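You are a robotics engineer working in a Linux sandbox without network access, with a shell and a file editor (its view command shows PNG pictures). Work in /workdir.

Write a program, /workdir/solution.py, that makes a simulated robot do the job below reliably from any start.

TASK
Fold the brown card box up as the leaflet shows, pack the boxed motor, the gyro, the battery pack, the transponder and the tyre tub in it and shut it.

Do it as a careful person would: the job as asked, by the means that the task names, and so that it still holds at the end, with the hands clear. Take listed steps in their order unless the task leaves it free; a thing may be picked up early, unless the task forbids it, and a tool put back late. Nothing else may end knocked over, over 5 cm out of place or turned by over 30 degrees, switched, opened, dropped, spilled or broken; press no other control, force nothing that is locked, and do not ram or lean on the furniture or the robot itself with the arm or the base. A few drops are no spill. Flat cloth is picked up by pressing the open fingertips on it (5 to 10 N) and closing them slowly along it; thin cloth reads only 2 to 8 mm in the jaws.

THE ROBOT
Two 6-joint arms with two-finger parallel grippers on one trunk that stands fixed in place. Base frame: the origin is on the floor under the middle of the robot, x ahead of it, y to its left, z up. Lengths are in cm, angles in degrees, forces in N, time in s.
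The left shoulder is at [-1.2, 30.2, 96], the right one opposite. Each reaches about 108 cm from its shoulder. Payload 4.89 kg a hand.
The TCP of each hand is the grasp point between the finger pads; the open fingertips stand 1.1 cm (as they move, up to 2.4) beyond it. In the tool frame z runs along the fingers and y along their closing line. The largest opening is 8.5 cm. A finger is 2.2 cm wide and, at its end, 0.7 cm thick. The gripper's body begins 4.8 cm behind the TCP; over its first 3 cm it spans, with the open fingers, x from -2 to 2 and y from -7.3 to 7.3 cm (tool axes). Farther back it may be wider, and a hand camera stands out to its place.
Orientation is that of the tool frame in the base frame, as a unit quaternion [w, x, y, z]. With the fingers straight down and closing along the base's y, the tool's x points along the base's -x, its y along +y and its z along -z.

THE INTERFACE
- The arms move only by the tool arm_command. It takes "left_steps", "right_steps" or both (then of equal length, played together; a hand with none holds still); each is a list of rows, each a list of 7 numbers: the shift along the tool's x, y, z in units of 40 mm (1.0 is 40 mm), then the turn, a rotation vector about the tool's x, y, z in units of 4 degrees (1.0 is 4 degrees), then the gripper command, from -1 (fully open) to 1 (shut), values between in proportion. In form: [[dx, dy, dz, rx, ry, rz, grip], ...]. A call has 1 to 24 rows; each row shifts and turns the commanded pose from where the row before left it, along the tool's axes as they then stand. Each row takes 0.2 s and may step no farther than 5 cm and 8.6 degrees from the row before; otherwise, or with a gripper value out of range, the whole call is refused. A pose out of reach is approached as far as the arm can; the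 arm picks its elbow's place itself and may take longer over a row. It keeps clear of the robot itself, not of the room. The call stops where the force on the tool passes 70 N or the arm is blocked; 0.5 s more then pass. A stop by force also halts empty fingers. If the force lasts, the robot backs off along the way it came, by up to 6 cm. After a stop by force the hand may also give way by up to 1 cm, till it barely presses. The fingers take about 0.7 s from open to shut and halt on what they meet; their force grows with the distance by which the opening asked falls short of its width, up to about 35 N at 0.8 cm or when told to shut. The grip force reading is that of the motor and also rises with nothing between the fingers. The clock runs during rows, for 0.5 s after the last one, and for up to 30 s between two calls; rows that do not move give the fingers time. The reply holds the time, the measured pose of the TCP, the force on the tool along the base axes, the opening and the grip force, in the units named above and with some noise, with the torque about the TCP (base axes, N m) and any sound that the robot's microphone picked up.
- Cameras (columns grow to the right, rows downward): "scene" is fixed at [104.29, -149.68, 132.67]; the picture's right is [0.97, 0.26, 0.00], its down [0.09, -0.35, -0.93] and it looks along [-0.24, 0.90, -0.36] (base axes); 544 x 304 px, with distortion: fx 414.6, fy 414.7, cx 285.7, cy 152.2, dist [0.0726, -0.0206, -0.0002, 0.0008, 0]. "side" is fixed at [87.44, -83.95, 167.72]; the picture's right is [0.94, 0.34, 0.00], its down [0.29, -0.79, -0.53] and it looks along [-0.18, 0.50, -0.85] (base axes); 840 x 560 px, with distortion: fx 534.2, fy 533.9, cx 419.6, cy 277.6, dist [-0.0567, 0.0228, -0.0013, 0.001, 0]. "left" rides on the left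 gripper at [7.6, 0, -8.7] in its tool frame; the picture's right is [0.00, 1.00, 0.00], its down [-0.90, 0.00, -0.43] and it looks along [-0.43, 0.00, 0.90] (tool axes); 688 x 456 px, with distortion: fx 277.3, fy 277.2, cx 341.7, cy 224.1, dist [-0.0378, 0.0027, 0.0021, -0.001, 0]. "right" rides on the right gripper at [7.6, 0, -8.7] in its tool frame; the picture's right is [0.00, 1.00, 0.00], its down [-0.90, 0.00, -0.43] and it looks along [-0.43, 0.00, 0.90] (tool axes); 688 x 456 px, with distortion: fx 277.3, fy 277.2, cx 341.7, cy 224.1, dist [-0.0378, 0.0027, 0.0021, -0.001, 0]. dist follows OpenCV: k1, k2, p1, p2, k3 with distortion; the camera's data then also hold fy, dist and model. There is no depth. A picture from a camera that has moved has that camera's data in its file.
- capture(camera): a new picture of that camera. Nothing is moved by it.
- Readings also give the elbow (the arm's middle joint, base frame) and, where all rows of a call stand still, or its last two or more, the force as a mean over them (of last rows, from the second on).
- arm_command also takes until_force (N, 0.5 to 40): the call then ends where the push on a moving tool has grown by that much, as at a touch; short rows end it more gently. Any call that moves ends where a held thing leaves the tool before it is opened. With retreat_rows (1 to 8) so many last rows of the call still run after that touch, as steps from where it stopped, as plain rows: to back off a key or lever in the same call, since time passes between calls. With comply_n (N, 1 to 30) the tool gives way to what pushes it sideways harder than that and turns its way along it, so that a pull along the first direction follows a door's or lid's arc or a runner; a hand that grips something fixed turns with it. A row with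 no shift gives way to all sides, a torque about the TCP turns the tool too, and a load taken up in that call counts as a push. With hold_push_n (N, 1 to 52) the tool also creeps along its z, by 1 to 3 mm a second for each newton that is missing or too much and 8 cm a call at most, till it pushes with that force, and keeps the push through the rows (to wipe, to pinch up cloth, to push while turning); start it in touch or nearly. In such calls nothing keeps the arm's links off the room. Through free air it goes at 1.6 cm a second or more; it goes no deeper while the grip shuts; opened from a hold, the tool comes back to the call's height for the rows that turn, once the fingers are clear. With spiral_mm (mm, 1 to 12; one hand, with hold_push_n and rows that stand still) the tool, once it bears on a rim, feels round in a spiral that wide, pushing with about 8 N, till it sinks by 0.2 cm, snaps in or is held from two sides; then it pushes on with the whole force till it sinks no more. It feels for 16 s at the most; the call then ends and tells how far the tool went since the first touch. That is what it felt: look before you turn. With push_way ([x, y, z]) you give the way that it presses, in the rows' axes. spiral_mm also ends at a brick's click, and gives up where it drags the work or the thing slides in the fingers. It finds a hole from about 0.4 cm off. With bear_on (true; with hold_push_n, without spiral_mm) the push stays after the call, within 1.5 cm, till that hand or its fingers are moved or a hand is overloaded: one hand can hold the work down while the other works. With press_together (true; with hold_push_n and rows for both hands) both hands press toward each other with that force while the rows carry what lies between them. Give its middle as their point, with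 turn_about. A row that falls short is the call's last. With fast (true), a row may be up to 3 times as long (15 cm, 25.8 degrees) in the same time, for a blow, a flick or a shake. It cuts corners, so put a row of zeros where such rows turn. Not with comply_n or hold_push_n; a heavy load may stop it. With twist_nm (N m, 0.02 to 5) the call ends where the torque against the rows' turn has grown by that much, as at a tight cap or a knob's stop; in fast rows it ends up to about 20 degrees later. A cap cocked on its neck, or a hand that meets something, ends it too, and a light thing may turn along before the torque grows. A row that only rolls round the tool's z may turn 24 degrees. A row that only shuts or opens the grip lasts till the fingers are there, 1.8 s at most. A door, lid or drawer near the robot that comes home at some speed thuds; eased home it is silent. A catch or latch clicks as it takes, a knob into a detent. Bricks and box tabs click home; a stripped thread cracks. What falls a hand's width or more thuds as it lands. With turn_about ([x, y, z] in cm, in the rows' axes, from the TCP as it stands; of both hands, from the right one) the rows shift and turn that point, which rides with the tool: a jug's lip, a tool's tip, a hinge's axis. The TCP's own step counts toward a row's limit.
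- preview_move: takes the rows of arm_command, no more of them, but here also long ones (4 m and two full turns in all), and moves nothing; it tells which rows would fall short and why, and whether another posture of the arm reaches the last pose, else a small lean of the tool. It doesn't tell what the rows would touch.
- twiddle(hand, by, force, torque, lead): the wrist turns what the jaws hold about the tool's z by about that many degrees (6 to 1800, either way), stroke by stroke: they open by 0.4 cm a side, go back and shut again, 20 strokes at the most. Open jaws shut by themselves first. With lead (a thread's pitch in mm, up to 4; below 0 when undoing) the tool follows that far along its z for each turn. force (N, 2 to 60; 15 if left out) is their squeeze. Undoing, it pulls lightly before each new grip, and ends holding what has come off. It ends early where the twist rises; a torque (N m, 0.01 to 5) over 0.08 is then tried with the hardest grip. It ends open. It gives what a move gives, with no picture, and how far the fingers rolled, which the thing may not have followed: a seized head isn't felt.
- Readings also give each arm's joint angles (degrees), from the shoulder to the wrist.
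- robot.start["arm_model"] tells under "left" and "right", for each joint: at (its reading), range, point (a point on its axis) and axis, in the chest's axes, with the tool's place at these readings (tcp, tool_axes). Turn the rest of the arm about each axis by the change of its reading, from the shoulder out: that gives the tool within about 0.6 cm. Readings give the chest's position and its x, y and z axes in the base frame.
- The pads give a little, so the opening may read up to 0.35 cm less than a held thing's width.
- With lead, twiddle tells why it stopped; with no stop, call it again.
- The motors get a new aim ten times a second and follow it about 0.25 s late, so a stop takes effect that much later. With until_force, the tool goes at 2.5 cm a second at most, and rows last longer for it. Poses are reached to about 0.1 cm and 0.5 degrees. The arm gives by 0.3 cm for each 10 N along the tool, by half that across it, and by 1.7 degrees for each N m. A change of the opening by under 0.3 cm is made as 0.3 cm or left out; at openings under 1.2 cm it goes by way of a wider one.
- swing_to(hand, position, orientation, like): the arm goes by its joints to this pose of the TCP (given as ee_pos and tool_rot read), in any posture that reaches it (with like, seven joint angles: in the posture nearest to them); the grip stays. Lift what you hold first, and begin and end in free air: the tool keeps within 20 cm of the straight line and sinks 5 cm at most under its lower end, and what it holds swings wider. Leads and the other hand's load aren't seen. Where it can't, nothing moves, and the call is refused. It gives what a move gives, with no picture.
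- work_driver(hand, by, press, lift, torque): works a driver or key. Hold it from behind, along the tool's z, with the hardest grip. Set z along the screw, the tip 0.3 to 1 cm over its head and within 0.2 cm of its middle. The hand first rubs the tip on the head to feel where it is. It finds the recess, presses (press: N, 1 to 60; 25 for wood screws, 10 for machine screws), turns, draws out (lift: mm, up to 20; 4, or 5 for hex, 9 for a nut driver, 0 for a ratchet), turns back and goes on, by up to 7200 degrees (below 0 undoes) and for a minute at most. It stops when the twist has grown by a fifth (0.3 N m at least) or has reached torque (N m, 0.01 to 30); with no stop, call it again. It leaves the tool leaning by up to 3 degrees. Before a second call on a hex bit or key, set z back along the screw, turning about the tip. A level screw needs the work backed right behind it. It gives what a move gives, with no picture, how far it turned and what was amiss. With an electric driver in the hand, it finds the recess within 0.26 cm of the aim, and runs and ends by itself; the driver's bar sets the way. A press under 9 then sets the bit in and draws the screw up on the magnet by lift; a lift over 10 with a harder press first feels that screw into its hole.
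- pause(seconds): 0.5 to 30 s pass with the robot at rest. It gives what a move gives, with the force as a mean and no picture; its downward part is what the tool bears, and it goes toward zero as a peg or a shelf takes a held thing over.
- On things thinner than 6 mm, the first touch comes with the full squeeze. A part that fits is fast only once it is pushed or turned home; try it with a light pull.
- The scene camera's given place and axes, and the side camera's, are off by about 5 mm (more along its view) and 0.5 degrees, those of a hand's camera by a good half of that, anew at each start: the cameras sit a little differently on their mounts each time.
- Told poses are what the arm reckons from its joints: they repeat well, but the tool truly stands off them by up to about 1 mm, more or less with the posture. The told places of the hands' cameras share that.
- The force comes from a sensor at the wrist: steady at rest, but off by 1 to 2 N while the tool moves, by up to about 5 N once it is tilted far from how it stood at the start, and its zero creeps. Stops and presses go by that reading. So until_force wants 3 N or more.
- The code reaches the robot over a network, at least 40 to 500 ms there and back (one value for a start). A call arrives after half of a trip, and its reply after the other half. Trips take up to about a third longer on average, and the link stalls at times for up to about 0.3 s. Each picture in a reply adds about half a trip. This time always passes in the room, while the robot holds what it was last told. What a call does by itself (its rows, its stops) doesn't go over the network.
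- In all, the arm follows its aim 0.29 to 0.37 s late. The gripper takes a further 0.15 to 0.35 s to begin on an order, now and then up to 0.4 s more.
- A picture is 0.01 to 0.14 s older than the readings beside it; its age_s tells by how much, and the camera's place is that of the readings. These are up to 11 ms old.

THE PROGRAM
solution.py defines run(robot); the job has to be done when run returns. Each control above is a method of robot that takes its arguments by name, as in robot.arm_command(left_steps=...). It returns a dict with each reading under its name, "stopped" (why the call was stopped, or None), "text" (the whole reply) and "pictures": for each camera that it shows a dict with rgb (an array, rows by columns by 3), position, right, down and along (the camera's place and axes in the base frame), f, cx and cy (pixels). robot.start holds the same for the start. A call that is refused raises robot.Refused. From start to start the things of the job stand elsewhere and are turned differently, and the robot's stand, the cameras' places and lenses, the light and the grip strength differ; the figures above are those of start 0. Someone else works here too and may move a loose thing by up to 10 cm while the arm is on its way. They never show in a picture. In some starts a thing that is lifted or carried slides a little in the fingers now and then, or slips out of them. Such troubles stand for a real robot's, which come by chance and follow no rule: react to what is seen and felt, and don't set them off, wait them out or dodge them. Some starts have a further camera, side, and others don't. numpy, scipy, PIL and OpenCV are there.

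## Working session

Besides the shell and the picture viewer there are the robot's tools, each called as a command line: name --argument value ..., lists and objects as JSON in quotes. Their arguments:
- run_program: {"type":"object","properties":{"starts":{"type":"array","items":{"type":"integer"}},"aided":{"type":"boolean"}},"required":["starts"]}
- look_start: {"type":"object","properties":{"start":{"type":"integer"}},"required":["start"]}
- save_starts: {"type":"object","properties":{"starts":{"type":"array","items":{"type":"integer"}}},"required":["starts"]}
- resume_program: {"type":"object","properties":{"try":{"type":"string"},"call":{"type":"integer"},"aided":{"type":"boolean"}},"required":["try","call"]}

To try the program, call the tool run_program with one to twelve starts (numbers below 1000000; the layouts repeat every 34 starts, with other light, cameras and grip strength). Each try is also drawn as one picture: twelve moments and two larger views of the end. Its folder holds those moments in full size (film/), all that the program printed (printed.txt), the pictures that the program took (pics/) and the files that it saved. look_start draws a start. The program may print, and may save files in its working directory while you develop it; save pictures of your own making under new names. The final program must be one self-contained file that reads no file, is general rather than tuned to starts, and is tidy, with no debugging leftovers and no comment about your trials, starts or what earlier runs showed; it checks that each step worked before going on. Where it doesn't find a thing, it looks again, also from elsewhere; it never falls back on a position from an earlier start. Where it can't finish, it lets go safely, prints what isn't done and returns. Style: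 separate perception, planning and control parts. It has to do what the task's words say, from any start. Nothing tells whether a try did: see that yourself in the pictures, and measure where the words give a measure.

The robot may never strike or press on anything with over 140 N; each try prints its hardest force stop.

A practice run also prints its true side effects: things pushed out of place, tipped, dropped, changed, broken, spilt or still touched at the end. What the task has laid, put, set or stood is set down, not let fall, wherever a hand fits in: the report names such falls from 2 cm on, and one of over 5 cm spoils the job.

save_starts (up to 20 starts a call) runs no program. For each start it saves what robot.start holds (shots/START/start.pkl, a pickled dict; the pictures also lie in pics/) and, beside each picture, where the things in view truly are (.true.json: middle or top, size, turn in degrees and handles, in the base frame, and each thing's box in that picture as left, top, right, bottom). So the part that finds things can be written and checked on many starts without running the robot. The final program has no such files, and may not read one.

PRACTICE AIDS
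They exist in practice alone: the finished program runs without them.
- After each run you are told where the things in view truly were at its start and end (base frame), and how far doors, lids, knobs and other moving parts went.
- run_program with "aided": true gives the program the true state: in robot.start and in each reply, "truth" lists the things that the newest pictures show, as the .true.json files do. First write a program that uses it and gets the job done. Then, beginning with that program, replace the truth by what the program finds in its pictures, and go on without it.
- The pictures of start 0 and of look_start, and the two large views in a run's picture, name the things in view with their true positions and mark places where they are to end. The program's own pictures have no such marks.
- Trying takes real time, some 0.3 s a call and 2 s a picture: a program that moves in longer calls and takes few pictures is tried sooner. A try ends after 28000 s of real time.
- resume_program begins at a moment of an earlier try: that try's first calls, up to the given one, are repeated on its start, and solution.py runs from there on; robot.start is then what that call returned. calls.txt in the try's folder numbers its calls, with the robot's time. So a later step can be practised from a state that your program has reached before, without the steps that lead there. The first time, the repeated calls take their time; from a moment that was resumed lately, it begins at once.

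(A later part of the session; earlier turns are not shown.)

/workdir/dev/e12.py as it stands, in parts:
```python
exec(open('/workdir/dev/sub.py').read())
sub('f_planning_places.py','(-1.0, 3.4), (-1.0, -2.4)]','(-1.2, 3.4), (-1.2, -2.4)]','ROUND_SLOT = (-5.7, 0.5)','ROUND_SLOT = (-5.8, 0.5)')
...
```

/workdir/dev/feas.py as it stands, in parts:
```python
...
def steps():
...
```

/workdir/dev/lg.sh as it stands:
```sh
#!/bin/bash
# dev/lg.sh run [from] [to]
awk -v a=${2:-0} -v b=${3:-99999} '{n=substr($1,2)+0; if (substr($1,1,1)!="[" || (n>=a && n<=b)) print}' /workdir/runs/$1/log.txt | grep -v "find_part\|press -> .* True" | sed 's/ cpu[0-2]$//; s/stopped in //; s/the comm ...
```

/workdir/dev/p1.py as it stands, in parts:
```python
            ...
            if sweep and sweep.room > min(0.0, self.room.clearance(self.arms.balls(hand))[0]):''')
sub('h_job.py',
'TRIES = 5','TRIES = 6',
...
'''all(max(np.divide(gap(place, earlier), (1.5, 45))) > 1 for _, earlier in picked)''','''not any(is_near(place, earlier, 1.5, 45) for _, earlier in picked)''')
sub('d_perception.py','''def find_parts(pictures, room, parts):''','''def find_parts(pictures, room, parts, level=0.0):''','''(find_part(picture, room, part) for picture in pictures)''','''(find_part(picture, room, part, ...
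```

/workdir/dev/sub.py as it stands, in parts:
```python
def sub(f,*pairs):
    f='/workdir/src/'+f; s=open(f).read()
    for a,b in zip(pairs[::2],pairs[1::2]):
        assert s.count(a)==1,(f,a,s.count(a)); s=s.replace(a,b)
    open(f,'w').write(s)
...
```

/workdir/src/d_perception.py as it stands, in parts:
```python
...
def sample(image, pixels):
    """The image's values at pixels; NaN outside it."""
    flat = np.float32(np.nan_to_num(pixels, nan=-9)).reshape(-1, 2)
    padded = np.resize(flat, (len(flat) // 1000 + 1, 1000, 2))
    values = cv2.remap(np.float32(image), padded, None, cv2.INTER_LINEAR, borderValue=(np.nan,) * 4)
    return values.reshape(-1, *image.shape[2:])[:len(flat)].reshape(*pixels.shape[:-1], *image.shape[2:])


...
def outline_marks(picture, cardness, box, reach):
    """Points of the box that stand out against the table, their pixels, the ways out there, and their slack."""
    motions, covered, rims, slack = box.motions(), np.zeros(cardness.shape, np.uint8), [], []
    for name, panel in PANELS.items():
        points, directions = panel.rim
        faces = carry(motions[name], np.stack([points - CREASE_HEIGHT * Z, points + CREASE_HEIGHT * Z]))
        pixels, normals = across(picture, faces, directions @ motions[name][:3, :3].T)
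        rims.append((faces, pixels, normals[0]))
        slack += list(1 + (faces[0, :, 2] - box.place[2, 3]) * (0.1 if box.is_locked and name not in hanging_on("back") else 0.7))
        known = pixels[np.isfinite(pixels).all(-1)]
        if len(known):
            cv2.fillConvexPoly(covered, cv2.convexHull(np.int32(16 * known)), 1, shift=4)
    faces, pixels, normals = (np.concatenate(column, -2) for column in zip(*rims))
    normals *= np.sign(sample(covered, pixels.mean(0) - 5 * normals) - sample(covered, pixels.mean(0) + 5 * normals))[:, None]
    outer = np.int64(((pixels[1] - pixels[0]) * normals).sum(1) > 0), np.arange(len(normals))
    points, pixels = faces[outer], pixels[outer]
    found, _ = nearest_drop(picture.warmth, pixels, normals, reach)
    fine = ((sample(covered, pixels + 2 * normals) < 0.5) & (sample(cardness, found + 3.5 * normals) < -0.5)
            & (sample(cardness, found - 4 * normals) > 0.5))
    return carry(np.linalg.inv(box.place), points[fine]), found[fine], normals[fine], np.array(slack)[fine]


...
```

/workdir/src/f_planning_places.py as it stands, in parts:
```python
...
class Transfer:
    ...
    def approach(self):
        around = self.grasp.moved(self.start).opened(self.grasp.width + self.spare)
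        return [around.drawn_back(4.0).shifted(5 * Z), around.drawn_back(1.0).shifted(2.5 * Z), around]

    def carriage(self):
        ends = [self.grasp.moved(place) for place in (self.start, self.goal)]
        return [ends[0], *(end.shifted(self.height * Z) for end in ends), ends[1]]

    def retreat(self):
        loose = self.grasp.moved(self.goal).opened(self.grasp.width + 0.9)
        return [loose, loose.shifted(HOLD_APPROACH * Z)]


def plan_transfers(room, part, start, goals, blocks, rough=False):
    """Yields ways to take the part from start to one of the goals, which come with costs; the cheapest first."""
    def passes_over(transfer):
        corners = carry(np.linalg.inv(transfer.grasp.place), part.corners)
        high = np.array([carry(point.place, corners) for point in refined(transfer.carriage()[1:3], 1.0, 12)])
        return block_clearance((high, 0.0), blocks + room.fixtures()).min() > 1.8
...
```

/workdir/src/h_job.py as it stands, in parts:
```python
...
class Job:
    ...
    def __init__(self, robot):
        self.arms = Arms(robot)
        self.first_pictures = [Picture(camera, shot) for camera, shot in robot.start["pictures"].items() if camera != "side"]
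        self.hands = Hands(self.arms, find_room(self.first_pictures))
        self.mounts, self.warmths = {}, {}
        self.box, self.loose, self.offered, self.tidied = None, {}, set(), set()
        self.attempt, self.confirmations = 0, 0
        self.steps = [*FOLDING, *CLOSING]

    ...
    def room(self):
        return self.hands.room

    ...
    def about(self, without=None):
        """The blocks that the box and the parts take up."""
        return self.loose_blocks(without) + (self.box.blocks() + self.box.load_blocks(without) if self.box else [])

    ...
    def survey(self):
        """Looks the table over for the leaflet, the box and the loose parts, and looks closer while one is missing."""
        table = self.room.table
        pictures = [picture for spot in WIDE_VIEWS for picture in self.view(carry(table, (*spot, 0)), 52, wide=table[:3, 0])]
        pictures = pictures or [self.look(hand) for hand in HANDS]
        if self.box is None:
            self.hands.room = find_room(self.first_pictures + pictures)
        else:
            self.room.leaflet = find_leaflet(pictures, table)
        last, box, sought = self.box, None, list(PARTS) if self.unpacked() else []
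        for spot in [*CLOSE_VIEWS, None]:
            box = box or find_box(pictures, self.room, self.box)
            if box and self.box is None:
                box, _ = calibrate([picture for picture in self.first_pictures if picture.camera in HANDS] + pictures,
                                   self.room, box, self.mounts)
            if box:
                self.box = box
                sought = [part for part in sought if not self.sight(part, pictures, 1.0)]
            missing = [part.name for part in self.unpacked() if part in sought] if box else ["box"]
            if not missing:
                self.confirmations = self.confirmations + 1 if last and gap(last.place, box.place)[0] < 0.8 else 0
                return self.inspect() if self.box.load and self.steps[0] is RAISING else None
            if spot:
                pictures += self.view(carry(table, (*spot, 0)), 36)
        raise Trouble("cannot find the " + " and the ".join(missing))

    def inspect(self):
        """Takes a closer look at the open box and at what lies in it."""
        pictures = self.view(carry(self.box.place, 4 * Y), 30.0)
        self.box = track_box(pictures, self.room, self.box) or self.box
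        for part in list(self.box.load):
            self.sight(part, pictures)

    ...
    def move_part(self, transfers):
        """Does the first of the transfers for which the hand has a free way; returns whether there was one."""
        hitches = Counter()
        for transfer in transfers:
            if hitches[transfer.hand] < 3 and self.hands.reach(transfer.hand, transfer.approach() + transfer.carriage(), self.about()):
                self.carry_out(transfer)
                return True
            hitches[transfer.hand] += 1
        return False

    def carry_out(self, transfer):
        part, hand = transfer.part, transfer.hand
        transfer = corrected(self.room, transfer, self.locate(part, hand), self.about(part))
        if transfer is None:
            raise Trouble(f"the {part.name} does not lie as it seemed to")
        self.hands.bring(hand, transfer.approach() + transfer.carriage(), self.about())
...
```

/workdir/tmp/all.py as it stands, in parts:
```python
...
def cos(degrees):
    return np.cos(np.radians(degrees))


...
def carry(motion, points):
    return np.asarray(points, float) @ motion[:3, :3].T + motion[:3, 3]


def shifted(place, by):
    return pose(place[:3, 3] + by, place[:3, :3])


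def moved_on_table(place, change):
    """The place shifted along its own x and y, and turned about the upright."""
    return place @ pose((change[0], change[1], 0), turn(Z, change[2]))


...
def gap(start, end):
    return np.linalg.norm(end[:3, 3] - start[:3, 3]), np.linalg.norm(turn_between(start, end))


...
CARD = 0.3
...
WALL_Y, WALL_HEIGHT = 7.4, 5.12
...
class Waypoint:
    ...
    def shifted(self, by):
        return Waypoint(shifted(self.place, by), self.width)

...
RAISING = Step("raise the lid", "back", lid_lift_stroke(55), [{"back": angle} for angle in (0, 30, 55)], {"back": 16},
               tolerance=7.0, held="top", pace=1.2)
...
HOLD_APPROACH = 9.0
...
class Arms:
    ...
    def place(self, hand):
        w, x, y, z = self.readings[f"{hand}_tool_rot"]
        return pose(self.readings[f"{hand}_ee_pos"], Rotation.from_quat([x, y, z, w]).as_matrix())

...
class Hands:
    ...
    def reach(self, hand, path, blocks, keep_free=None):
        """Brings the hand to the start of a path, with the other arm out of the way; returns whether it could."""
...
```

```bash
cd /workdir; W=170 dev/lg.sh 107_start623 125 175 | grep -v -E "press|check_place|grip" | head -50; echo; W=200 dev/lg.sh 107_start628 95 140 | head -40; echo;  W=170 dev/lg.sh 107_start626 300 375 | grep -v -E "check_place|grip"| head -40
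```

```text
[125 360s] take_up -> right rolled False hold [5.   3.5  2.74] lean 0
[135 397s] fold_state -> {left front ear: 92} n1 truth {left side: 83, left front ear: 92, left back ear: -24, right side: 83, right front ear: -27}
[135 397s] fold_state -> {left front ear: 92} n1 truth {left side: 83, left front ear: 92, left back ear: -24, right side: 83, right front ear: -27}
[135 397s] check_fold -> boxerr [0.03 0.13] -0.4
[135 397s] take_up ======== turn the right front ear in
[135 397s] plan_place -> 10 steps (38.0,13.5,114) cpu13
[135 397s] take_up TROUBLE the hands have no room to turn the right front ear in
[135 397s] PRINT Mishap: the hands have no room to turn the right front ear in.
[139 419s] survey -> boxerr [0.06 0.15] -0.5 at (38.8,13.8,115) boxed motor err [-0.41  0.09] -1; gyro err [-0.18  0.06] 1; battery pack err [-0.21  0.2 ] 7; transponder 
[139 419s] take_up ======== turn the right front ear in
[139 419s] plan_place -> 10 steps (38.0,13.5,115) cpu11
[139 419s] take_up TROUBLE the hands have no room to turn the right front ear in
[139 419s] PRINT Mishap: the hands have no room to turn the right front ear in.
[143 442s] survey -> boxerr [0.06 0.14] -0.5 at (38.8,13.8,115) boxed motor err [-0.41  0.09] -1; gyro err [-0.18  0.06] 1; battery pack err [-0.21  0.2 ] 7; transponder 
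[143 442s] take_up ======== turn the right front ear in
[143 442s] plan_place -> 10 steps (38.0,13.5,115) cpu12
[143 442s] take_up TROUBLE the hands have no room to turn the right front ear in
[143 442s] PRINT Mishap: the hands have no room to turn the right front ear in.
[147 467s] survey -> boxerr [0.06 0.15] -0.5 at (38.8,13.8,115) boxed motor err [-0.41  0.09] -1; gyro err [-0.18  0.06] 1; battery pack err [-0.21  0.2 ] 7; transponder 
[147 467s] take_up ======== turn the right front ear in
[147 467s] plan_place -> 10 steps (38.0,13.5,115) cpu13
[147 467s] take_up TROUBLE the hands have no room to turn the right front ear in
[147 467s] PRINT Mishap: the hands have no room to turn the right front ear in.
[151 492s] survey -> boxerr [0.05 0.2 ] -0.5 at (38.8,13.8,115) boxed motor err [-0.41  0.09] -1; gyro err [-0.18  0.06] 1; battery pack err [-0.21  0.2 ] 7; transponder 
[151 492s] take_up ======== turn the right front ear in
[151 492s] plan_place -> 1 steps (34.0,9.0,105)
[151 492s] slide right from (38.8,13.8,115)
[158 516s] STOP row 3 (right hand): the held thing left the tool; {right: ([ 0., -0., -0.])}
[161 520s] slide -> (35.0,10.4,104)boxerr [-0.03  0.15] 0.3
[161 520s] slide left from (35.0,10.4,104)
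[169 541s] STOP row 3 (left hand): the held thing left the tool; {left: ([-0.,  0.,  0.])}
[172 545s] slide -> (34.1,9.2,104)boxerr [0.07 0.01] -0.3

[97 272s] fold_state -> {left: 80, left front ear: -29, left back ear: -29} n1 truth {left side: 84, left back ear: -29, left front ear: -29}
[97 272s] fold_state -> {left: 80, left front ear: -29, left back ear: -29} n1 truth {left side: 84, left back ear: -29, left front ear: -29}
[97 272s] check_fold -> boxerr [ 0.06 -0.01] -0.1
[97 272s] take_up ======== fold the right side up
[101 285s] check_place -> left boxerr [ 0.06 -0.01] -0.1
[108 301s] check_place -> right boxerr [ 0.08 -0.15] -0.1
[110 305s] take_up -> right rolled False hold [-5.    4.79  2.95] lean 32
[113 310s] feel_level -> 0.0784
[118 318s] meet_edge -> z1.56 out -0.12 F 9.4 0.7 over -24.1
[120 324s] lift_edge -> felt [0.06 0.  ] True
[130 364s] fold_state -> {right: 98, right front ear: -29, right back ear: -29} n1 truth {left side: 84, right side: 82, left back ear: -28, right back ear: -19, left front ear: -28, right front ear: 
[130 364s] fold_state -> {right: 98, right front ear: -29, right back ear: -29} n1 truth {left side: 84, right side: 82, left back ear: -28, right back ear: -19, left front ear: -28, right front ear: 
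[133 374s] fold_state -> {right: 98, right front ear: -29, right back ear: -29} n2 truth {right side: 82, right back ear: -19, right front ear: -19, left side: 84}
[133 374s] fold_state -> {right: 98, right front ear: -29, right back ear: -29} n2 truth {right side: 82, right back ear: -19, right front ear: -19, left side: 84}
[133 374s] check_fold TROUBLE the card has not stayed as it should on trying to fold the right side up
[133 374s] PRINT Mishap: the card has not stayed as it should on trying to fold the right side up.
[137 383s] survey -> boxerr [ 0.02 -0.17] -0.3 at (50.2,11.2,81) boxed motor err [-0.26 -0.13] 0; gyro err [ 0.01 -0.02] -1; battery pack err [0.35 0.01] 1; tyre tub err [0.08 0.03] 68; transponder er
[137 383s] take_up ======== fold the right side up
[139 390s] check_place -> left boxerr [ 0.02 -0.17] -0.3

[308 964s] take_up -> left rolled True hold [ 4.   14.71  2.95] lean 32
[311 969s] feel_level -> 0.0096
[316 979s] meet_edge -> z1.52 out -0.11 F 9.1 3.2 over -1.1
[318 986s] lift_edge -> felt [0.12 0.  ] False
[328 1026s] fold_state -> {left wing: 2} n1 truth {right back ear: 93, left back ear: 95, right side: 90, wall top: 82, left side: 90, inner wall: 97}
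[328 1026s] fold_state -> {left wing: 0} n1 truth {right back ear: 93, left back ear: 95, right side: 90, wall top: 82, left side: 90, inner wall: 97}
[332 1038s] fold_state -> {left wing: 10} n2 truth {left back ear: 95, left lid wing: 2, left side: 90, left front ear: 90, wall top: 82, right back ear: 93}
[332 1038s] fold_state -> {left wing: 6} n2 truth {left back ear: 95, left lid wing: 2, left side: 90, left front ear: 90, wall top: 82, right back ear: 93}
[332 1038s] check_fold TROUBLE the card has not stayed as it should on trying to fold the left wing up
[332 1038s] PRINT Mishap: the card has not stayed as it should on trying to fold the left wing up.
[337 1054s] survey -> boxerr [-0.05 -0.25] 0.1 at (47.0,12.7,84) boxed motor err [-0.3   0.07] 1; gyro err [ 0.09 -0.36] -0; battery pack err [ 0.1  -0.07] -0; transponde
[337 1054s] take_up ======== fold the left wing up
[349 1090s] take_up -> left rolled True hold [ 4.   14.71  2.95] lean 32
[352 1096s] feel_level -> 0.0059
[357 1105s] meet_edge -> z1.51 out -0.23 F 8.5 1.6 over -1.2
[359 1112s] lift_edge -> felt [0.2 0. ] False
[369 1151s] fold_state -> {left wing: 94} n1 truth {right back ear: 93, left back ear: 95, left lid wing: 96, right side: 90, wall top: 83, left side: 90}
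[369 1151s] fold_state -> {left wing: 96} n1 truth {right back ear: 93, left back ear: 95, left lid wing: 96, right side: 90, wall top: 83, left side: 90}
[369 1151s] check_fold -> boxerr [0.29 0.04] 0.0
[369 1151s] take_up ======== fold the right wing up
```

```bash
cd /workdir; sed -n 1,98p src/f_planning_places.py; sed -n '1,/^def view_places/p' src/f_planning.py | head -190
```

```text
# ======================================================================================
# Planning: where the box and the parts go
# ======================================================================================

PART_REACH = 3.0
RIM_BERTH = 1.0
TABLE_FRICTION = 0.5
DRAG_LENGTH, SWEEP_LENGTH, SWEEP_HEIGHT = 5.0, 13.0, 5.5
SLOTS = [(4.1, 3.4), (4.1, -2.4), (-1.2, 3.4), (-1.2, -2.4)]
ROUND_SLOT = (-5.8, 0.5)
STOWAGE = ((-8.3, -5.6), (8.3, 6.9))


def clear_of_fixtures(room, box, places):
    """For each place, how far the card would keep from the leaflet and the wall."""
    rim = box.at(np.eye(4)).rim()[::2]
    return block_clearance((rim @ np.swapaxes(places[:, :3, :3], 1, 2) + places[:, None, :3, 3], 0.0), room.fixtures())


def lies_safely(room, places):
    """For each place, whether the box's floor and lid would lie well on the table."""
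    return np.min([room.inside(places[:, :3] @ (0, y, 0, 1)) for y in (-WALL_Y, LID_Y, (LID_Y + FLAP_Y) / 2)], 0) > 4.0


def is_at_rim(room, places, step):
    """For each place, whether the edge that the step lifts lies so near the table's rim that a finger may take one for the other."""
    if not step.crease:
        return np.zeros(len(places), bool)
    return np.abs(room.inside(places[:, :3] @ (*(step.crease.origin + step.crease.length * step.crease.outward), 1))) < RIM_BERTH


def ease_of(room, places, path):
    """For each place of the box, how much room and joint travel the better hand has left along the path."""
    keys = path[::max(1, len(path) // 9)] + path[-1:]
    best = np.full(len(places), -np.inf)
    for hand, rolled in itertools.product(HANDS, (False, True)):
        poses = places[:, None] @ np.array([point.place for point in placed(keys, np.eye(4), rolled)])
        joints = joints_for(hand, poses.reshape(-1, 4, 4)).reshape(len(places), len(keys), 6)
        fine = np.flatnonzero(np.isfinite(joints).all((1, 2)) & (np.ptp(joints[..., 5], axis=1) < 200) & (best < 5))
        if len(fine):
            balls = arm_balls(hand, joints[fine].reshape(-1, 6), np.tile([point.width for point in keys], len(fine)))
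            travel = np.minimum(joints[fine] - JOINT_LOW, JOINT_HIGH - joints[fine]).min((1, 2))
            best[fine] = np.maximum(best[fine], np.minimum(room.clearance(balls).reshape(len(fine), -1).min(1), travel / 4))
    return best


def plan_steps(room, box, steps, hitches):
    """The space that the hands take for all the steps, or None if one of them cannot be done here.

    hitches counts how often each step could not be done at other places; the likeliest to fail are tried first.
    """
    boxes = dict(zip(steps, itertools.accumulate(steps, lambda before, step: before.folded(step.result), initial=box)))
    taken = []
    for step in sorted(steps, key=lambda step: -hitches[step]):
        team = plan_step(room, boxes[step], step)
        if team is None:
            hitches[step] += 1
            return None
        taken.append(team.balls)
    return joined(*taken)


def plan_place(room, box, steps):
    """A place for the box with room for the steps, not far from where it is, and the space that they take; or None."""
    facing = bearing(box.place[:3, 0]) - bearing(room.table[:3, 0])
    grid = np.array(list(itertools.product(np.arange(14.0, 84, 2), np.arange(6.0, 28, 1.5), facing + np.arange(-65, 66, 5))))
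    places = np.array([box.place, *(moved_on_table(room.table, change) for change in grid)])
    costs = np.r_[-1.0, (np.linalg.norm(places[1:, :3, 3] - box.place[:3, 3], axis=1) + np.abs(grid[:, 2] - facing) / 2) / 25]
    costs += 4.0 * box.is_locked * np.any([is_at_rim(room, places, step) for step in steps], 0)
    places, costs = (column[lies_safely(room, places)] for column in (places, costs))
    ease = np.minimum(clear_of_fixtures(room, box, places), 5.0)
    for path in [step.path for step in steps[::-1]] + (list(tuck_strokes(WALL_LEANS[0])) if SHUTTING in steps else []):
        places, costs, ease = (column[ease > LEAST_ROOM + 0.4] for column in (places, costs, ease))
        ease = np.minimum(ease, ease_of(room, places, path))
    tried, hitches = [], Counter()
    for place in (places[index] for index in np.argsort(costs - ease) if ease[index] > LEAST_ROOM + 0.4):
        if len(tried) < 50 and all(not is_near(place, earlier, 3, 7) for earlier in tried):
            tried.append(place)
            taken = plan_steps(room, box.at(place), steps, hitches)
            if taken:
                return place, taken
    return None


def finger_turn(start, end):
    """Card that is slid by pressing on it lags behind the fingers, so they turn farther than it should."""
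    return np.clip(2.2 * turn_between(start, end)[2], -50, 50)


def plan_route(room, box, goal):
    """Places along which the box slides to the goal, drawn away from the leaflet on the way if need be.

    Card that is slid by pressing on it turns only while it moves, so it goes to and fro if the way is short.
    """
    along, back = room.table[:3, :2].T
    missing = abs(finger_turn(box.place, goal)) / 1.5 - gap(box.place, goal)[0]
    strokes = 0 if box.is_locked else int(max(0.0, missing) / 10 + 0.8)
    shares = np.linspace(0, 1, 4 * max(strokes, 2) + 1)
# ======================================================================================
# Planning: which hand does what, and how it gets there
# ======================================================================================

ENOUGH_ROOM = 2.5
LEAST_ROOM = 0.6
HOLD_APPROACH = 9.0
ARM_GAP = 1.0
SLACKS = (1.0, 2.0, 4.0, 7.0)
SNAG_BERTH = 20.0


@dataclass
class Sweep:
    """A path of one arm with the space that it takes."""
    hand: str
    path: list
    balls: tuple
    room: float


def sweep_of(room, hand, path, step=2.5, angle=12.0, slack=0.0):
    """The sweep of a path, or None if the arm cannot follow it."""
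    fine = refined(path, step, angle)
    joints = joints_for(hand, [point.place for point in fine], slack)
    if np.isnan(joints).any() or (len(fine) > 1 and np.abs(np.diff(joints, axis=0)).max() > 60):
        return None
    balls = arm_balls(hand, joints, [point.width for point in fine])
    return Sweep(hand, path, balls, room.clearance(balls).min())


def is_clear(room, hand, path, blocks, slack=0.0):
    """Whether the arm can follow the path close by the blocks."""
    sweep = sweep_of(room, hand, path, 2.0, slack=slack)
    return bool(sweep) and sweep.room > LEAST_ROOM * (1 - slack) and block_clearance(sweep.balls, blocks).min() > -0.3 - slack


def balls_at(hand, points):
    return arm_balls(hand, joints_for(hand, [point.place for point in points], SLACKS[-1]), [point.width for point in points])


def joined(*groups):
    """Several groups of balls as one posture."""
    return (np.concatenate([centres.reshape(-1, 3) for centres, _ in groups])[None],
            np.concatenate([np.tile(radii, len(centres)) for centres, radii in groups]))


def thinned(balls, spacing=2.0):
    """The postures that differ from the last kept one by more than spacing."""
    centres, radii = balls
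    kept = [centres[0]]
    for posture in centres[1:]:
        if all(np.abs(posture - earlier).max() > spacing for earlier in kept):
            kept.append(posture)
    return np.array(kept), radii + spacing / 4


def standing_on(point, lean, way, roll):
    """Shut fingers that lean toward way and stand with their lowest edge over a point of a level face."""
    along = -Z * cos(lean) - heading(way) * sin(lean)
    corner = (FINGER_THICKNESS if roll % 180 else PAD_HALF_WIDTH) * sin(lean)
    return fingertip_at(point + corner * Z, along, turn(along, roll) @ heading(way + 90), 0.0)


def flat_holds(spots):
    """Shut fingers that stand on the spots of a flat panel and lean every way, with their costs."""
    leans = [(0, way) for way in (0, 45)] + list(itertools.product((18, 32, 45), range(0, 360, 30)))
    for spot, (lean, way), roll in itertools.product(spots, leans, (0, 90, 180, 270)):
        yield (lean / (56 if roll % 180 else 90) + 0.04 * np.hypot(*(spot - np.mean(spots, 0))),
               standing_on(np.array([*spot, CARD]), lean, way, roll))


def wall_holds():
    """Shut fingers that bear on the top of the front wall, with their costs."""
    for rank, lean in enumerate(WALL_LEANS):
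        yield from ((0.3 * rank, point) for point in (on_front_wall(lean), on_front_wall(lean).rolled()))


@cache
def holds_on(panel):
    """The costs and the poses of all holds on a panel."""
    costs, points = zip(*(flat_holds(HOLD_SPOTS[panel]) if panel in HOLD_SPOTS else wall_holds()))
    return np.array(costs), np.array([point.place for point in points])


def hold_room(room, hand, places, blocks, work):
    """The clearance of each holding pose, on the card and above it, from all that is about."""
    least = np.full(len(places), -np.inf)
    raised = places.copy()
    raised[:, 2, 3] += HOLD_APPROACH
    low, high = joints_for(hand, places), joints_for(hand, raised)
    fine = np.flatnonzero(np.abs(low - high).max(1) < 40)
    if len(fine):
        balls = arm_balls(hand, low[fine], 0.0)
        least[fine] = np.minimum.reduce([room.clearance(balls), room.clearance(arm_balls(hand, high[fine], 0.0)),
                                         block_clearance(balls, blocks) + 1.0])
        fine = fine[least[fine] > LEAST_ROOM]
    if len(fine):
        finish = (work.balls[0][-1:], work.balls[1])
        apart = np.minimum(ball_clearance(arm_balls(hand, low[fine], 0.0), thinned(work.balls)),
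                           ball_clearance(arm_balls(hand, high[fine], 0.0), finish))
        least[fine] = np.minimum(least[fine], apart - ARM_GAP)
    return least


def placed(path, place, rolled=False):
    return [(point.rolled() if rolled else point).moved(place) for point in path]


@dataclass
class Teamwork:
    """The hand that works a step, which way round it does, and where the other holds; all in the box's frame.

    together holds the paths, by hand, on which both go on afterwards, if any; balls are the space that they take.
    """
    hand: str
    rolled: bool
    hold: Waypoint
    balls: tuple
    together: dict = None


def plan_fold(room, box, step):
    """Shares a fold out between the hands, or None."""
    works = [(sweep_of(room, hand, placed(step.path, box.place, rolled)), rolled) for hand in HANDS for rolled in (False, True)]
    works = sorted((pair for pair in works if pair[0] and pair[0].room > LEAST_ROOM), key=lambda pair: -pair[0].room)
    blocks = [block for folds in step.passes for block in box.folded(folds).blocks(without=(step.held,))]
    blocks += [(place, half + 0.8) for name, (place, half) in zip(PANELS, box.blocks()) if name in step.keep_off]
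    costs, places = holds_on(step.held)
    best = (-np.inf, None)
    on_table = room.inside((box.place @ places)[:, :3] @ (0, 0, tip_length(0.0), 1)) > 2.4
    for work, rolled in works:
        least = hold_room(room, other(work.hand), box.place @ places, blocks, work)
        scores = np.where(on_table & (least > LEAST_ROOM), 2 * np.minimum(least, min(work.room, ENOUGH_ROOM)) - costs, -np.inf)
        if scores.max() > best[0]:
            hold = Waypoint(places[scores.argmax()], 0.0)
            taken = joined(work.balls, balls_at(other(work.hand), [hold.moved(box.place)]))
            best = (scores.max(), Teamwork(work.hand, rolled, hold, taken))
    return best[1]


def plan_shutting(room, box):
    """Shares the shutting out between the hands, or None."""
    best = (LEAST_ROOM, None)
    for rank, lean in enumerate(WALL_LEANS):
        lid_path, flap_path = tuck_strokes(lean)
        hold = on_front_wall(lean)
        lid_path, flap_path = refined_together([[SHUTTING.path[0], *SHUTTING.path, *lid_path],
                                                [hold.shifted(HOLD_APPROACH * Z), *[hold] * len(SHUTTING.path), *flap_path]], 3, 12)
        for hand, rolled, turned in itertools.product(HANDS, (False, True), (False, True)):
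            first = sweep_of(room, hand, placed(lid_path, box.place, rolled), 9, 30)
            second = first and sweep_of(room, other(hand), placed(flap_path, box.place, turned), 9, 30)
            if second:
                apart = min(ball_clearance((one[None], first.balls[1]), (two[None], second.balls[1]))[0]
                            for one, two in zip(first.balls[0], second.balls[0]))
                score = min(first.room, second.room, apart - 1.6 * ARM_GAP, ENOUGH_ROOM) - 0.3 * rank
                if score > best[0]:
                    paths = [placed(path, np.eye(4), way) for path, way in zip(tuck_strokes(lean), (rolled, turned))]
                    best = (score, Teamwork(hand, rolled, hold.rolled() if turned else hold, joined(first.balls, second.balls),
                                            dict(zip((hand, other(hand)), paths))))
    return best[1]


def plan_step(room, box, step):
    return plan_shutting(room, box) if step is SHUTTING else plan_fold(room, box, step)


def joint_leg(first, last):
    return np.linspace(first, last, 2 + int((np.abs(last - first) * (1, 1, 1, 0.5, 0.5, 0.3)).max() / 1.5))


def search_route(ends, is_free):
    """Postures that lead from one end to the other by free legs, found by growing a tree from each; or None."""
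    random, trees = np.random.default_rng(0), [[[end]] for end in ends]
    for attempt in range(900):
        near, far = trees[::-1] if attempt % 2 else trees
        branch = near[int(len(near) * random.random() ** 2)]
        stride = random.choice((6, 14, 30)) * ((0, -0.3, 0, 0, 0, 0) + random.normal(size=6) * (1, 0.7, 0.7, 1, 0.7, 1))
        stop = np.clip(branch[-1] + stride, JOINT_LOW + 3, JOINT_HIGH - 8)
        if is_free(stop, stop) and is_free(branch[-1], stop):
            near.append([*branch, stop])
            meeting = min(far, key=lambda candidate: np.abs(candidate[-1] - stop).max())
            if is_free(stop, meeting[-1]):
                stops = [*branch, stop, *meeting[::-1]][::-1 if attempt % 2 else 1]
                route = [0]
                while route[-1] < len(stops) - 1:
                    route.append(next(index for index in range(len(stops) - 1, 0, -1)
                                      if index == route[-1] + 1 or is_free(stops[route[-1]], stops[index])))
                return [stops[index] for index in route]
    return None
```

```bash
cd /workdir; W=200 dev/lg.sh 107_start628 137 200 | grep -v -E "check_place|grip"| head -24; grep -n -E "STOP.*(70|over|passed)|FORCE" runs/107_start628/log.txt | cut -c1-220; sed -n '/^class Step/,$p' src/e_strokes.py
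```

```text
[137 383s] survey -> boxerr [ 0.02 -0.17] -0.3 at (50.2,11.2,81) boxed motor err [-0.26 -0.13] 0; gyro err [ 0.01 -0.02] -1; battery pack err [0.35 0.01] 1; tyre tub err [0.08 0.03] 68; transponder er
[137 383s] take_up ======== fold the right side up
[148 411s] take_up -> right rolled False hold [-5.    4.79  2.95] lean 32
[157 448s] fold_state -> {right: 90, right front ear: -29, right back ear: -29} n1 truth {left side: 84, right side: 88, left back ear: -28, right back ear: -27, left front ear: -28, right front ear: 
[157 448s] fold_state -> {right: 88, right front ear: -29, right back ear: -29} n1 truth {left side: 84, right side: 88, left back ear: -28, right back ear: -27, left front ear: -28, right front ear: 
[157 448s] check_fold -> boxerr [-0.01 -0.07] -0.2
[157 448s] take_up ======== turn the left front ear in
[170 480s] take_up -> right rolled False hold [0.65 1.12 2.95] lean 32
[179 515s] fold_state -> {left front ear: 92} n1 truth {right side: 88, left front ear: 93, left side: 84, right front ear: -27, right back ear: -27, left back ear: -28}
[179 515s] fold_state -> {left front ear: 94} n1 truth {right side: 88, left front ear: 93, left side: 84, right front ear: -27, right back ear: -27, left back ear: -28}
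[179 515s] check_fold -> boxerr [0.04 0.05] -0.0
[179 515s] take_up ======== turn the right front ear in
[191 540s] take_up -> right rolled True hold [-5.38  4.15  2.84] lean 18
225:[515 1453s] STOP stopped in row 6 (right hand): the force on the tool passed its limit at 70 N (the readings are from after the stop); the commanded pose is now the me {'right': array([ 1., -0.,  2.])}
class Step:
    """A step of the leaflet: one hand holds a panel down while the other folds another with the stroke.

    passes are folds that the card goes through on the way, result those at which it should come to rest, and
    outcomes all at which it may. With a crease, the panel is first lifted off the table by its edge, under a
    push of press. pinch is a stroke that follows till the tabs lock, and again the step to take after a half success.
    looks is how many pictures it takes to be sure of the result, and keep_off names panels that the holder may not brush.
    """
    title: str
    panel: str
    stroke: list
    passes: list
    result: dict
    outcomes: list = None
    tolerance: float = 13.0
    held: str = "floor"
    crease: Crease = None
    press: float = 9.0
    wide: float = 0.8
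    pace: float = 0.6
    pinch: list = ()
    again: "Step" = None
    looks: int = 1
    keep_off: tuple = ()

    def __post_init__(self):
        self.outcomes = self.outcomes or [{self.panel: angle} for angle in range(-34 if "ear" in self.panel else 0, 114, 2)]

    @cached_property
    def path(self):
        if not self.crease:
            return [*self.stroke, *self.pinch]
        return [*(self.crease.pad((self.crease.length + self.wide, height)) for height in (FREE_HEIGHT, 0.7)),
                *itertools.chain(*self.crease.lift()), *self.stroke, *self.pinch]

    def is_done(self, folds):
        return all(abs(folds[name] - angle) < self.tolerance for name, angle in self.result.items() if name in folds)


def edge_fold(title, name, length, to, result, **options):
    crease = Crease(name, length)
    passes = [{name: angle} for angle in (0, 90, min(to, 155))]
    return Step(title, name, crease.push_over(to), passes, result, crease=crease, **options)


def side_step(side):
    def folds(angle):
        return {side: angle, **{f"{side} {end} ear": np.interp(angle, (66, 80), (0, -29)) for end in ENDS}}

    return edge_fold(f"fold the {side} side up", side, SIDE_EDGE - SIDE_X, 166, folds(84),
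                     outcomes=[folds(angle) for angle in range(0, 100, 2)])


def ear_step(side, end):
    ear = f"{side} {end} ear"
    passes = [{side: 88, ear: angle} for angle in (0, 90, 130, 163)]
    return Step(f"turn the {ear} in", ear, ear_stroke(side, end), passes, {ear: 93}, pace=0.5)


def locking_step():
    def folds(*rows):
        return [dict(zip(("front", "top", "inner"), row)) for row in rows]

    locked, = folds((90, 83, 96))
    outcomes = folds(*((front, top, 0) for front in range(0, 90, 11) for top in (15, 48, 81)),
                     *((87, 97, inner) for inner in (10, 25, 40, 55)), (25, 40, 70), (50, 70, 55))
    again = roll_over_stroke(35)
    step = Step("roll the front wall over the ears", "front", [again[0].shifted(FREE_HEIGHT * Z), *again],
                folds((50, 81, 0), (90, 80, 4), (90, 90, 50)), {**locked, **dict.fromkeys(SIDES, 90)},
                outcomes, pace=0.5, pinch=pinch_stroke(), keep_off=tuple(SIDES))
    return replace(step, stroke=roll_over_stroke(), crease=FRONT_CREASE, press=10.0, wide=3.0, again=step)


FOLDING = [
    *(side_step(side) for side in SIDES),
    *(ear_step(side, end) for end in ENDS for side in SIDES),
    edge_fold("crease the top of the front wall", "top", INNER_END - TOP_Y, 156, {"top": 81}, press=6.0),
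    locking_step(),
    *(edge_fold(f"fold the {side} wing up", f"{side} wing", WING_EDGE - WING_X, 178, {f"{side} wing": 95}, held="lid")
      for side in SIDES),
    edge_fold("fold the flap up", "flap", FLAP_END - FLAP_Y, 108, {"flap": 55}, held="lid"),
]
RAISING = Step("raise the lid", "back", lid_lift_stroke(55), [{"back": angle} for angle in (0, 30, 55)], {"back": 16},
               tolerance=7.0, held="top", pace=1.2)
SHUT = {"back": 88, "lid": 94, "flap": 84}
LID_STATES = [
    *({"back": 87, "lid": lid, "flap": 89} for lid in range(70, 93, 2)),
    *({"back": back, "lid": lid, "flap": 55} for back in range(12, 44, 2) for lid in (0, 4, 8)),
    *({"back": back, "lid": lid, "flap": 55} for back in range(44, 55, 2) for lid in range(0, 57, 2)),
]
SHUTTING = Step("shut the box", "back", lower_lid_stroke(), [], SHUT, [SHUT, *LID_STATES],
                tolerance=7.5, held="top", pace=0.8, looks=2)
CLOSING = [RAISING, SHUTTING]
WALL_LEANS = (25, 15, 35)
HOLD_SPOTS = {"floor": list(itertools.product((-5, 0, 5), (-3.5, 0, 3.5))),
              "lid": list(itertools.product((-4, 0, 4), (16, 19, 22)))}
```

```bash
cd /workdir; W=220 dev/lg.sh 107_start628 490 531 | head -30; sed -n 510,522p runs/107_start628/calls.txt; grep -l "passed its limit" runs/10[3-7]*/log.txt | while read f; do grep -H "passed its limit" $f | cut -c1-130; done
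```

```text
[498 1407s] fold_state -> {back: 12} n1 truth {lid flap: 49, lid: -1, left lid wing: 96, right lid wing: 96, left back ear: 93, back wall: 12, left side: 89, right back ear: 92, wall top: 85}
[498 1407s] fold_state -> {back: 12} n1 truth {lid flap: 49, lid: -1, left lid wing: 96, right lid wing: 96, left back ear: 93, back wall: 12, left side: 89, right back ear: 92, wall top: 85}
[498 1407s] check_fold -> boxerr [0.16 0.02] 0.5
[498 1407s] take_up ======== shut the box
[502 1422s] check_place -> right boxerr [0.16 0.02] 0.5
[509 1434s] check_place -> left boxerr [0.16 0.02] 0.5
[511 1438s] take_up -> left rolled False hold [ 0.   -8.53  7.71] lean 25
[515 1453s] STOP row 6 (right hand): the force on the tool passed its limit at 70 N (the readings are from after the stop); {right: ([ 1., -0.,  2.])}
[526 1501s] fold_state -> {back: 87, lid: 92, flap: 89} n1 truth {lid: 94, left lid wing: 95, left back ear: 90, left side: 90, wall top: 90, back wall: 88, left front ear: 90, lid flap: 84, inner wall: 90}
[526 1501s] fold_state -> {back: 87, lid: 90, flap: 89} n1 truth {lid: 94, left lid wing: 95, left back ear: 90, left side: 90, wall top: 90, back wall: 88, left front ear: 90, lid flap: 84, inner wall: 90}
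[529 1512s] fold_state -> {back: 87, lid: 92, flap: 89} n2 truth {right back ear: 90, right lid wing: 96, lid: 94, right side: 90, back wall: 88, wall top: 90, right front ear: 90, left back ear: 90}
[529 1512s] fold_state -> {back: 87, lid: 92, flap: 89} n2 truth {right back ear: 90, right lid wing: 96, lid: 94, right side: 90, back wall: 88, wall top: 90, right front ear: 90, left back ear: 90}
[529 1512s] check_fold -> boxerr [0.18 0.02] -0.4 cpu3
[531 1516s] extra views {lid: 94, wall top: 90, right lid wing: 96, right side: 90, right front ear: 90, right back ear: 90, lid flap: 84, inner wall: 90, front wall: 90}
[531 1516s] PRINT The box is folded, packed and shut.
[531 1516s] END cpu 68.184223237
510 1436.7 s arm_command
511 1438.1 s arm_command
512 1443.7 s arm_command
513 1449.3 s arm_command
514 1450.8 s arm_command
515 1452.6 s arm_command
516 1455.0 s arm_command
517 1460.6 s arm_command
518 1466.1 s arm_command
519 1471.7 s arm_command
520 1477.3 s arm_command
521 1482.2 s arm_command
522 1486.7 s arm_command
runs/103_start601/log.txt:[456 1354s] STOP stopped in row 6 (right hand): the force on the tool passed its limit at 70 N (the read
runs/103_start601/log.txt:[457 1355s] PRINT Mishap: stopped in row 6 (right hand): the force on the tool passed its limit at 70 N 
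runs/103_start604/log.txt:[297 891s] STOP stopped in row 4 (left hand): the force on the tool passed its limit at 78 N (the readin
runs/103_start604/log.txt:[298 892s] PRINT Mishap: stopped in row 4 (left hand): the force on the tool passed its limit at 78 N (t
runs/103_start604/log.txt:[326 976s] STOP stopped in row 15 (left hand): the force on the tool passed its limit at 81 N (the readi
runs/103_start604/log.txt:[327 978s] PRINT Mishap: stopped in row 15 (left hand): the force on the tool passed its limit at 81 N (
runs/103_start604/log.txt:[353 1061s] STOP stopped in row 15 (left hand): the force on the tool passed its limit at 77 N (the read
runs/103_start604/log.txt:[354 1063s] PRINT Mishap: stopped in row 15 (left hand): the force on the tool passed its limit at 77 N 
runs/103_start604/log.txt:[691 2045s] STOP stopped in row 6 (left hand): the force on the tool passed its limit at 70 N (the readi
runs/103_start604/log.txt:[692 2047s] PRINT Mishap: stopped in row 6 (left hand): the force on the tool passed its limit at 70 N (
runs/107_start628/log.txt:[515 1453s] STOP stopped in row 6 (right hand): the force on the tool passed its limit at 70 N (the read
```

```bash
cd /workdir; cat > dev/_e.py <<'E'
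exec(open('/workdir/dev/sub.py').read())
sub('d_perception.py',
'''    """Points of the box that stand out against the table, their pixels, the ways out there, and their slack."""
''','''    """Points of the box that stand out against the table, their pixels, the ways out there, and their slack.

    The foot of the raised front wall is left out, as its shaded outer face can be as grey as the table.
    """
''',
'''    fine = ((sample(covered, pixels + 2 * normals) < 0.5) & (sample(cardness, found + 3.5 * normals) < -0.5)
            & (sample(cardness, found - 4 * normals) > 0.5))
    return carry(np.linalg.inv(box.place), points[fine]), found[fine], normals[fine], np.array(slack)[fine]
''','''    is_foot = box.is_locked & (points[:, 1] < CARD - WALL_Y) & (points[:, 2] < 2 * CARD)
    fine = ((sample(covered, pixels + 2 * normals) < 0.5) & (sample(cardness, found + 3.5 * normals) < -0.5)
            & (sample(cardness, found - 4 * normals) > 0.5) & ~is_foot)
    return points[fine], found[fine], normals[fine], np.array(slack)[fine]
''',
'''    points, pixels = faces[outer], pixels[outer]
''','''    points, pixels = carry(np.linalg.inv(box.place), faces[outer]), pixels[outer]
''')
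sub('h_job.py',
'''                return self.inspect() if self.box.load and self.steps[0] is RAISING else None
''','''                return self.inspect() if self.steps[0] is RAISING else None
''',
'''        self.attempt, self.confirmations = 0, 0
''','''        self.attempt, self.confirmations, self.last_transfer = 0, 0, None
''',
'''        """Does the first of the transfers for which the hand has a free way; returns whether there was one."""
        hitches = Counter()
        for transfer in transfers:
            if hitches[transfer.hand] < 3 and self.hands.reach(transfer.hand, transfer.approach() + transfer.carriage(), self.about()):
                self.carry_out(transfer)
                return True
            hitches[transfer.hand] += 1
        return False
''','''        """Does the first of the transfers for which the hand has a free way; returns whether there was one.

        After repeated mishaps, every other try goes about it differently.
        """
        hitches, shunned = Counter(), self.last_transfer if self.attempt in (2, 4, 6) else None
        for transfer in transfers:
            if hitches[transfer.hand] < 3 and not (shunned and transfer.is_like(shunned)):
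                if self.hands.reach(transfer.hand, transfer.approach() + transfer.carriage(), self.about()):
                    self.last_transfer = transfer
                    self.carry_out(transfer)
                    return True
                hitches[transfer.hand] += 1
        return False
''')
sub('f_planning_places.py',
'''        return [loose, loose.shifted(HOLD_APPROACH * Z)]
''','''        return [loose, loose.shifted(HOLD_APPROACH * Z)]

    def is_like(self, another):
        """Whether the two take the same part with about the same grasp, or to about the same goal."""
        mine, theirs = ((each.start @ each.grasp.place)[:3, :3] for each in (self, another))
        same_grasp = np.abs(np.diag(mine.T @ theirs)).min() > cos(12)
        return self.part == another.part and (same_grasp or gap(self.goal, another.goal)[0] < 1.5)
''',
'''RIM_BERTH = 1.0
''','''RIM_BERTH, SHORTEST_SLIDE = 1.0, 2.3
''',
'''    places = np.array([box.place, *(moved_on_table(room.table, change) for change in grid)])
    costs = np.r_[-1.0, (np.linalg.norm(places[1:, :3, 3] - box.place[:3, 3], axis=1) + np.abs(grid[:, 2] - facing) / 2) / 25]
''','''    places = np.array([moved_on_table(room.table, change) for change in grid])
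    ways = np.linalg.norm(places[:, :3, 3] - box.place[:3, 3], axis=1) + np.abs(grid[:, 2] - facing) / 2
    places, costs = np.r_[[box.place], places[ways > SHORTEST_SLIDE]], np.r_[-1.0, ways[ways > SHORTEST_SLIDE] / 25]
''')
E
python dev/_e.py; awk 'length>120{print FILENAME":"FNR":"length}' src/*.py | wc -l;  awk 'length>120{print FILENAME":"FNR": "$0}' src/*.py
```

```text
59
src/b_box.py:176:          Part("battery pack", (5.0, 2.6, 2.5), (130, 181), 0.33), Part("transponder", (4.6, 2.8, 2.0), (230, 285), 0.45),
src/c_arm.py:151:     links += [(elbow + share * (shoulder - elbow) + SHOULDER_SHIFT * inward, 6.2) for share in (0.2, 0.4, 0.6, 0.8, 1.0)]
src/c_arm.py:221:         own_shoulder = np.linalg.norm(centres[:, ends, None] - centres[:, None, -3:], axis=-1) - radii[ends, None] - radii[-3:]
src/d_perception.py:41:         return np.stack([x * scale + p2 * square, y * scale + p1 * square], -1) * self.lens.diagonal()[:2] + self.lens[:2, 2]
src/d_perception.py:68:         """Each pixel's colour against the table's, as a complex number: its angle is the hue, its size the vividness."""
src/d_perception.py:79:         """1 where the card lies before the table, -1 on the bare table (less in deep shade), 0 where it cannot be told."""
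src/d_perception.py:84:         return np.float32(np.clip(4 * share - 2, np.where(shaded, -0.7, -1), 1) * (region & (share > -1) & (share < 2.6)))
src/d_perception.py:89:     return {camera: np.median([picture.table_warmth(picture.over_table(room)) for picture in pictures if picture.camera == camera])
src/d_perception.py:195:                 np.nan_to_num(((picture.project(carry(moved_on_table(table, change), points)) - found) * normals).sum(1), nan=99)
src/d_perception.py:198:         table = moved_on_table(table, least_squares(misfit, np.zeros(3), bounds=(-3, 3), loss="cauchy", f_scale=reach / 3).x)
src/d_perception.py:205:     rim, directions = border([(-width / 2, 0, 0), (width / 2, 0, 0), (width / 2, 0, height), (-width / 2, 0, height)], 1.5)
src/d_perception.py:231:         return sum(np.nan_to_num(sample(image, picture.project(points))).sum(-1) for picture, image in zip(pictures, images))
src/d_perception.py:246:         slack += list(1 + (faces[0, :, 2] - box.place[2, 3]) * (0.1 if box.is_locked and name not in hanging_on("back") else 0.7))
src/d_perception.py:251:     normals *= np.sign(sample(covered, pixels.mean(0) - 5 * normals) - sample(covered, pixels.mean(0) + 5 * normals))[:, None]
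src/d_perception.py:283:             np.sign(miss) * scale * np.sqrt(np.log1p((miss / scale) ** 2) / (3 + len(miss) / 15)) for miss in misses(change))])
src/d_perception.py:351:     nears = [best_place(moved_on_table(place, (0, 0, angle)), dots - middle, scores, (4, 4, 10), (0.8, 0.8, 2)) @ pose(-middle)
src/e_strokes.py:169:     return FRONT_CREASE.shut_fingers(np.array([-2 * WALL_Y - edge[0], edge[1]]) + PAD_HALF_WIDTH * heading(-lean)[:2], lean)
src/e_strokes.py:177:     """The paths of the hand that lowers the lid and, in step, of that which leaves the front wall to tuck the flap in."""
src/e_strokes.py:186:     rows += [(back, 157 + 12 * share, on_flap(156 + 11 * share, 107 - 2 * share, 2.8 - 0.7 * share, lean)) for share in shares]
src/e_strokes.py:200:     looks is how many pictures it takes to be sure of the result, and keep_off names panels that the holder may not brush.
src/e_strokes.py:220:         self.outcomes = self.outcomes or [{self.panel: angle} for angle in range(-34 if "ear" in self.panel else 0, 114, 2)]
src/f_planning.py:35:     return bool(sweep) and sweep.room > LEAST_ROOM * (1 - slack) and block_clearance(sweep.balls, blocks).min() > -0.3 - slack
src/f_planning.py:39:     return arm_balls(hand, joints_for(hand, [point.place for point in points], SLACKS[-1]), [point.width for point in points])
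src/f_planning.py:125:     works = [(sweep_of(room, hand, placed(step.path, box.place, rolled)), rolled) for hand in HANDS for rolled in (False, True)]
src/f_planning.py:134:         scores = np.where(on_table & (least > LEAST_ROOM), 2 * np.minimum(least, min(work.room, ENOUGH_ROOM)) - costs, -np.inf)
src/f_planning.py:149:                                                 [hold.shifted(HOLD_APPROACH * Z), *[hold] * len(SHUTTING.path), *flap_path]], 3, 12)
src/f_planning.py:159:                     best = (score, Teamwork(hand, rolled, hold.rolled() if turned else hold, joined(first.balls, second.balls),
src/f_planning.py:219:         if any(np.abs(joints - snag).max(1).min() < min(SNAG_BERTH, 0.8 * np.abs(ends - snag).max(1).min()) for snag in snags):
src/f_planning.py:222:         return np.isfinite(joints_for(hand, arm_chain(hand, joints)[-1], slack)).all() and (free_room(joints) >= needed).all()
src/f_planning.py:225:     routes = ([ends[0], *between, ends[1]] for between in [[], *(top[part] for top in tops for part in ([0], [1], [0, 1]))])
src/f_planning_places.py:26:     """For each place, whether the edge that the step lifts lies so near the table's rim that a finger may take one for the other."""
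src/f_planning_places.py:29:     return np.abs(room.inside(places[:, :3] @ (*(step.crease.origin + step.crease.length * step.crease.outward), 1))) < RIM_BERTH
src/f_planning_places.py:43:             best[fine] = np.maximum(best[fine], np.minimum(room.clearance(balls).reshape(len(fine), -1).min(1), travel / 4))
src/f_planning_places.py:66:     grid = np.array(list(itertools.product(np.arange(14.0, 84, 2), np.arange(6.0, 28, 1.5), facing + np.arange(-65, 66, 5))))
src/f_planning_places.py:121:     return max((sweep for sweep in sweeps if sweep and sweep.room > LEAST_ROOM), key=lambda sweep: sweep.room, default=None)
src/f_planning_places.py:138:     """Free places on the table, with their costs, near a point; the best are those that a hand reaches straight down."""
src/f_planning_places.py:201:     grasps = [(abs(lean) / 30, grasp_on(part, angle, lean)) for angle in angles for lean in (0, 15, -15, 30, -30, 44, -44, 56, -56)]
src/f_planning_places.py:256:             yield from itertools.islice((lift for lift in lifts if is_clear(room, lift.hand, lift.carriage(), blocks)), 1)
src/f_planning_places.py:264:         if is_near(start, seen, 0.5, 9.0) and is_clear(room, change.hand, change.approach() + change.carriage(), blocks, 0.4):
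src/f_planning_places.py:287:     takes = (Transfer(part, hand, grasp, 1.4, place, place) for _, grasp in grasps_on(part, rough=True) for hand in HANDS)
src/f_planning_places.py:294:     touches = [standing_on(point - (FINGER_THICKNESS if roll % 180 else PAD_HALF_WIDTH) * cos(lean) * heading(way), lean, way, roll)
src/f_planning_places.py:299:     choices = [(-min(least, 2.0) - min(joints[index, 2], 20) / 15, touches[index]) for index, least in zip(fine, rooms) if least > 0]
src/f_planning_places.py:322:         path = [touch.drawn_back(3.0).shifted(4 * Z), touch.shifted(Z), touch, touch.shifted(way), touch.shifted(way + 4 * Z)]
src/f_planning_places.py:340:         behind = pose(start[:3, 3] - (PART_REACH + 2.5) * push + 0.8 * Z - tilt @ (sign * WING_X, WING_MIDDLE + 1.5, 0), tilt)
src/g_control.py:67:             paths = dict(zip(paths, refined_together([[self.aim[hand], *path] for hand, path in paths.items()], step, angle)))
src/g_control.py:68:             rows = {f"{hand}_steps": [self.row(*leg) for leg in zip(path, path[1:MOST_ROWS + 1])] for hand, path in paths.items()}
src/g_control.py:72:             stopped, short = reply["stopped"] or "", any(float(by) > 0.4 or float(turned) > 3 for by, turned in shortfalls)
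src/g_control.py:176:             for cost, view in view_places(self.room, hand, self.arms.aim[hand], target, distance, blocks, wide, unlike)[:4]:
src/g_control.py:177:                 choices.append((cost + (ball_clearance(bystander, sight_balls(view, target))[0] < ENOUGH_ROOM), hand, view))
src/g_control.py:280:         """Lifts the flat panel by its edge; returns the box's place as it was felt, and whether the edge stayed on the pad."""
src/h_job.py:15:         self.first_pictures = [Picture(camera, shot) for camera, shot in robot.start["pictures"].items() if camera != "side"]
src/h_job.py:50:         return ([step.title for step in self.steps if step in FOLDING] + [f"pack the {part.name}" for part in self.unpacked()]
src/h_job.py:98:         pictures = [picture for spot in WIDE_VIEWS for picture in self.view(carry(table, (*spot, 0)), 52, wide=table[:3, 0])]
src/h_job.py:167:         raise Trouble(f"the card has not stayed as it should on trying to {step.title}" if box else "the box is not in sight")
src/h_job.py:214:         return parking_places(self.room, self.loose[part], near, taken, [place for each, place in self.loose.items() if each != part])
src/h_job.py:263:                 place, stayed = self.hands.lift_edge(team.hand, work.crease, place, team.rolled, work.press, self.attempt)
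src/h_job.py:316:             stops = self.parking_places(part, (start + self.box.place)[:3, 3] / 2, card_balls(self.box, [self.box.place]))
src/h_job.py:347:         """Takes a part toward a slot in the box, the nearest first and the round one last; returns whether one was left."""
src/h_job.py:351:         for part in [part for part, place in self.box.load.items() if off_slot(part, place) > 1.1 and part not in self.tidied]:
```

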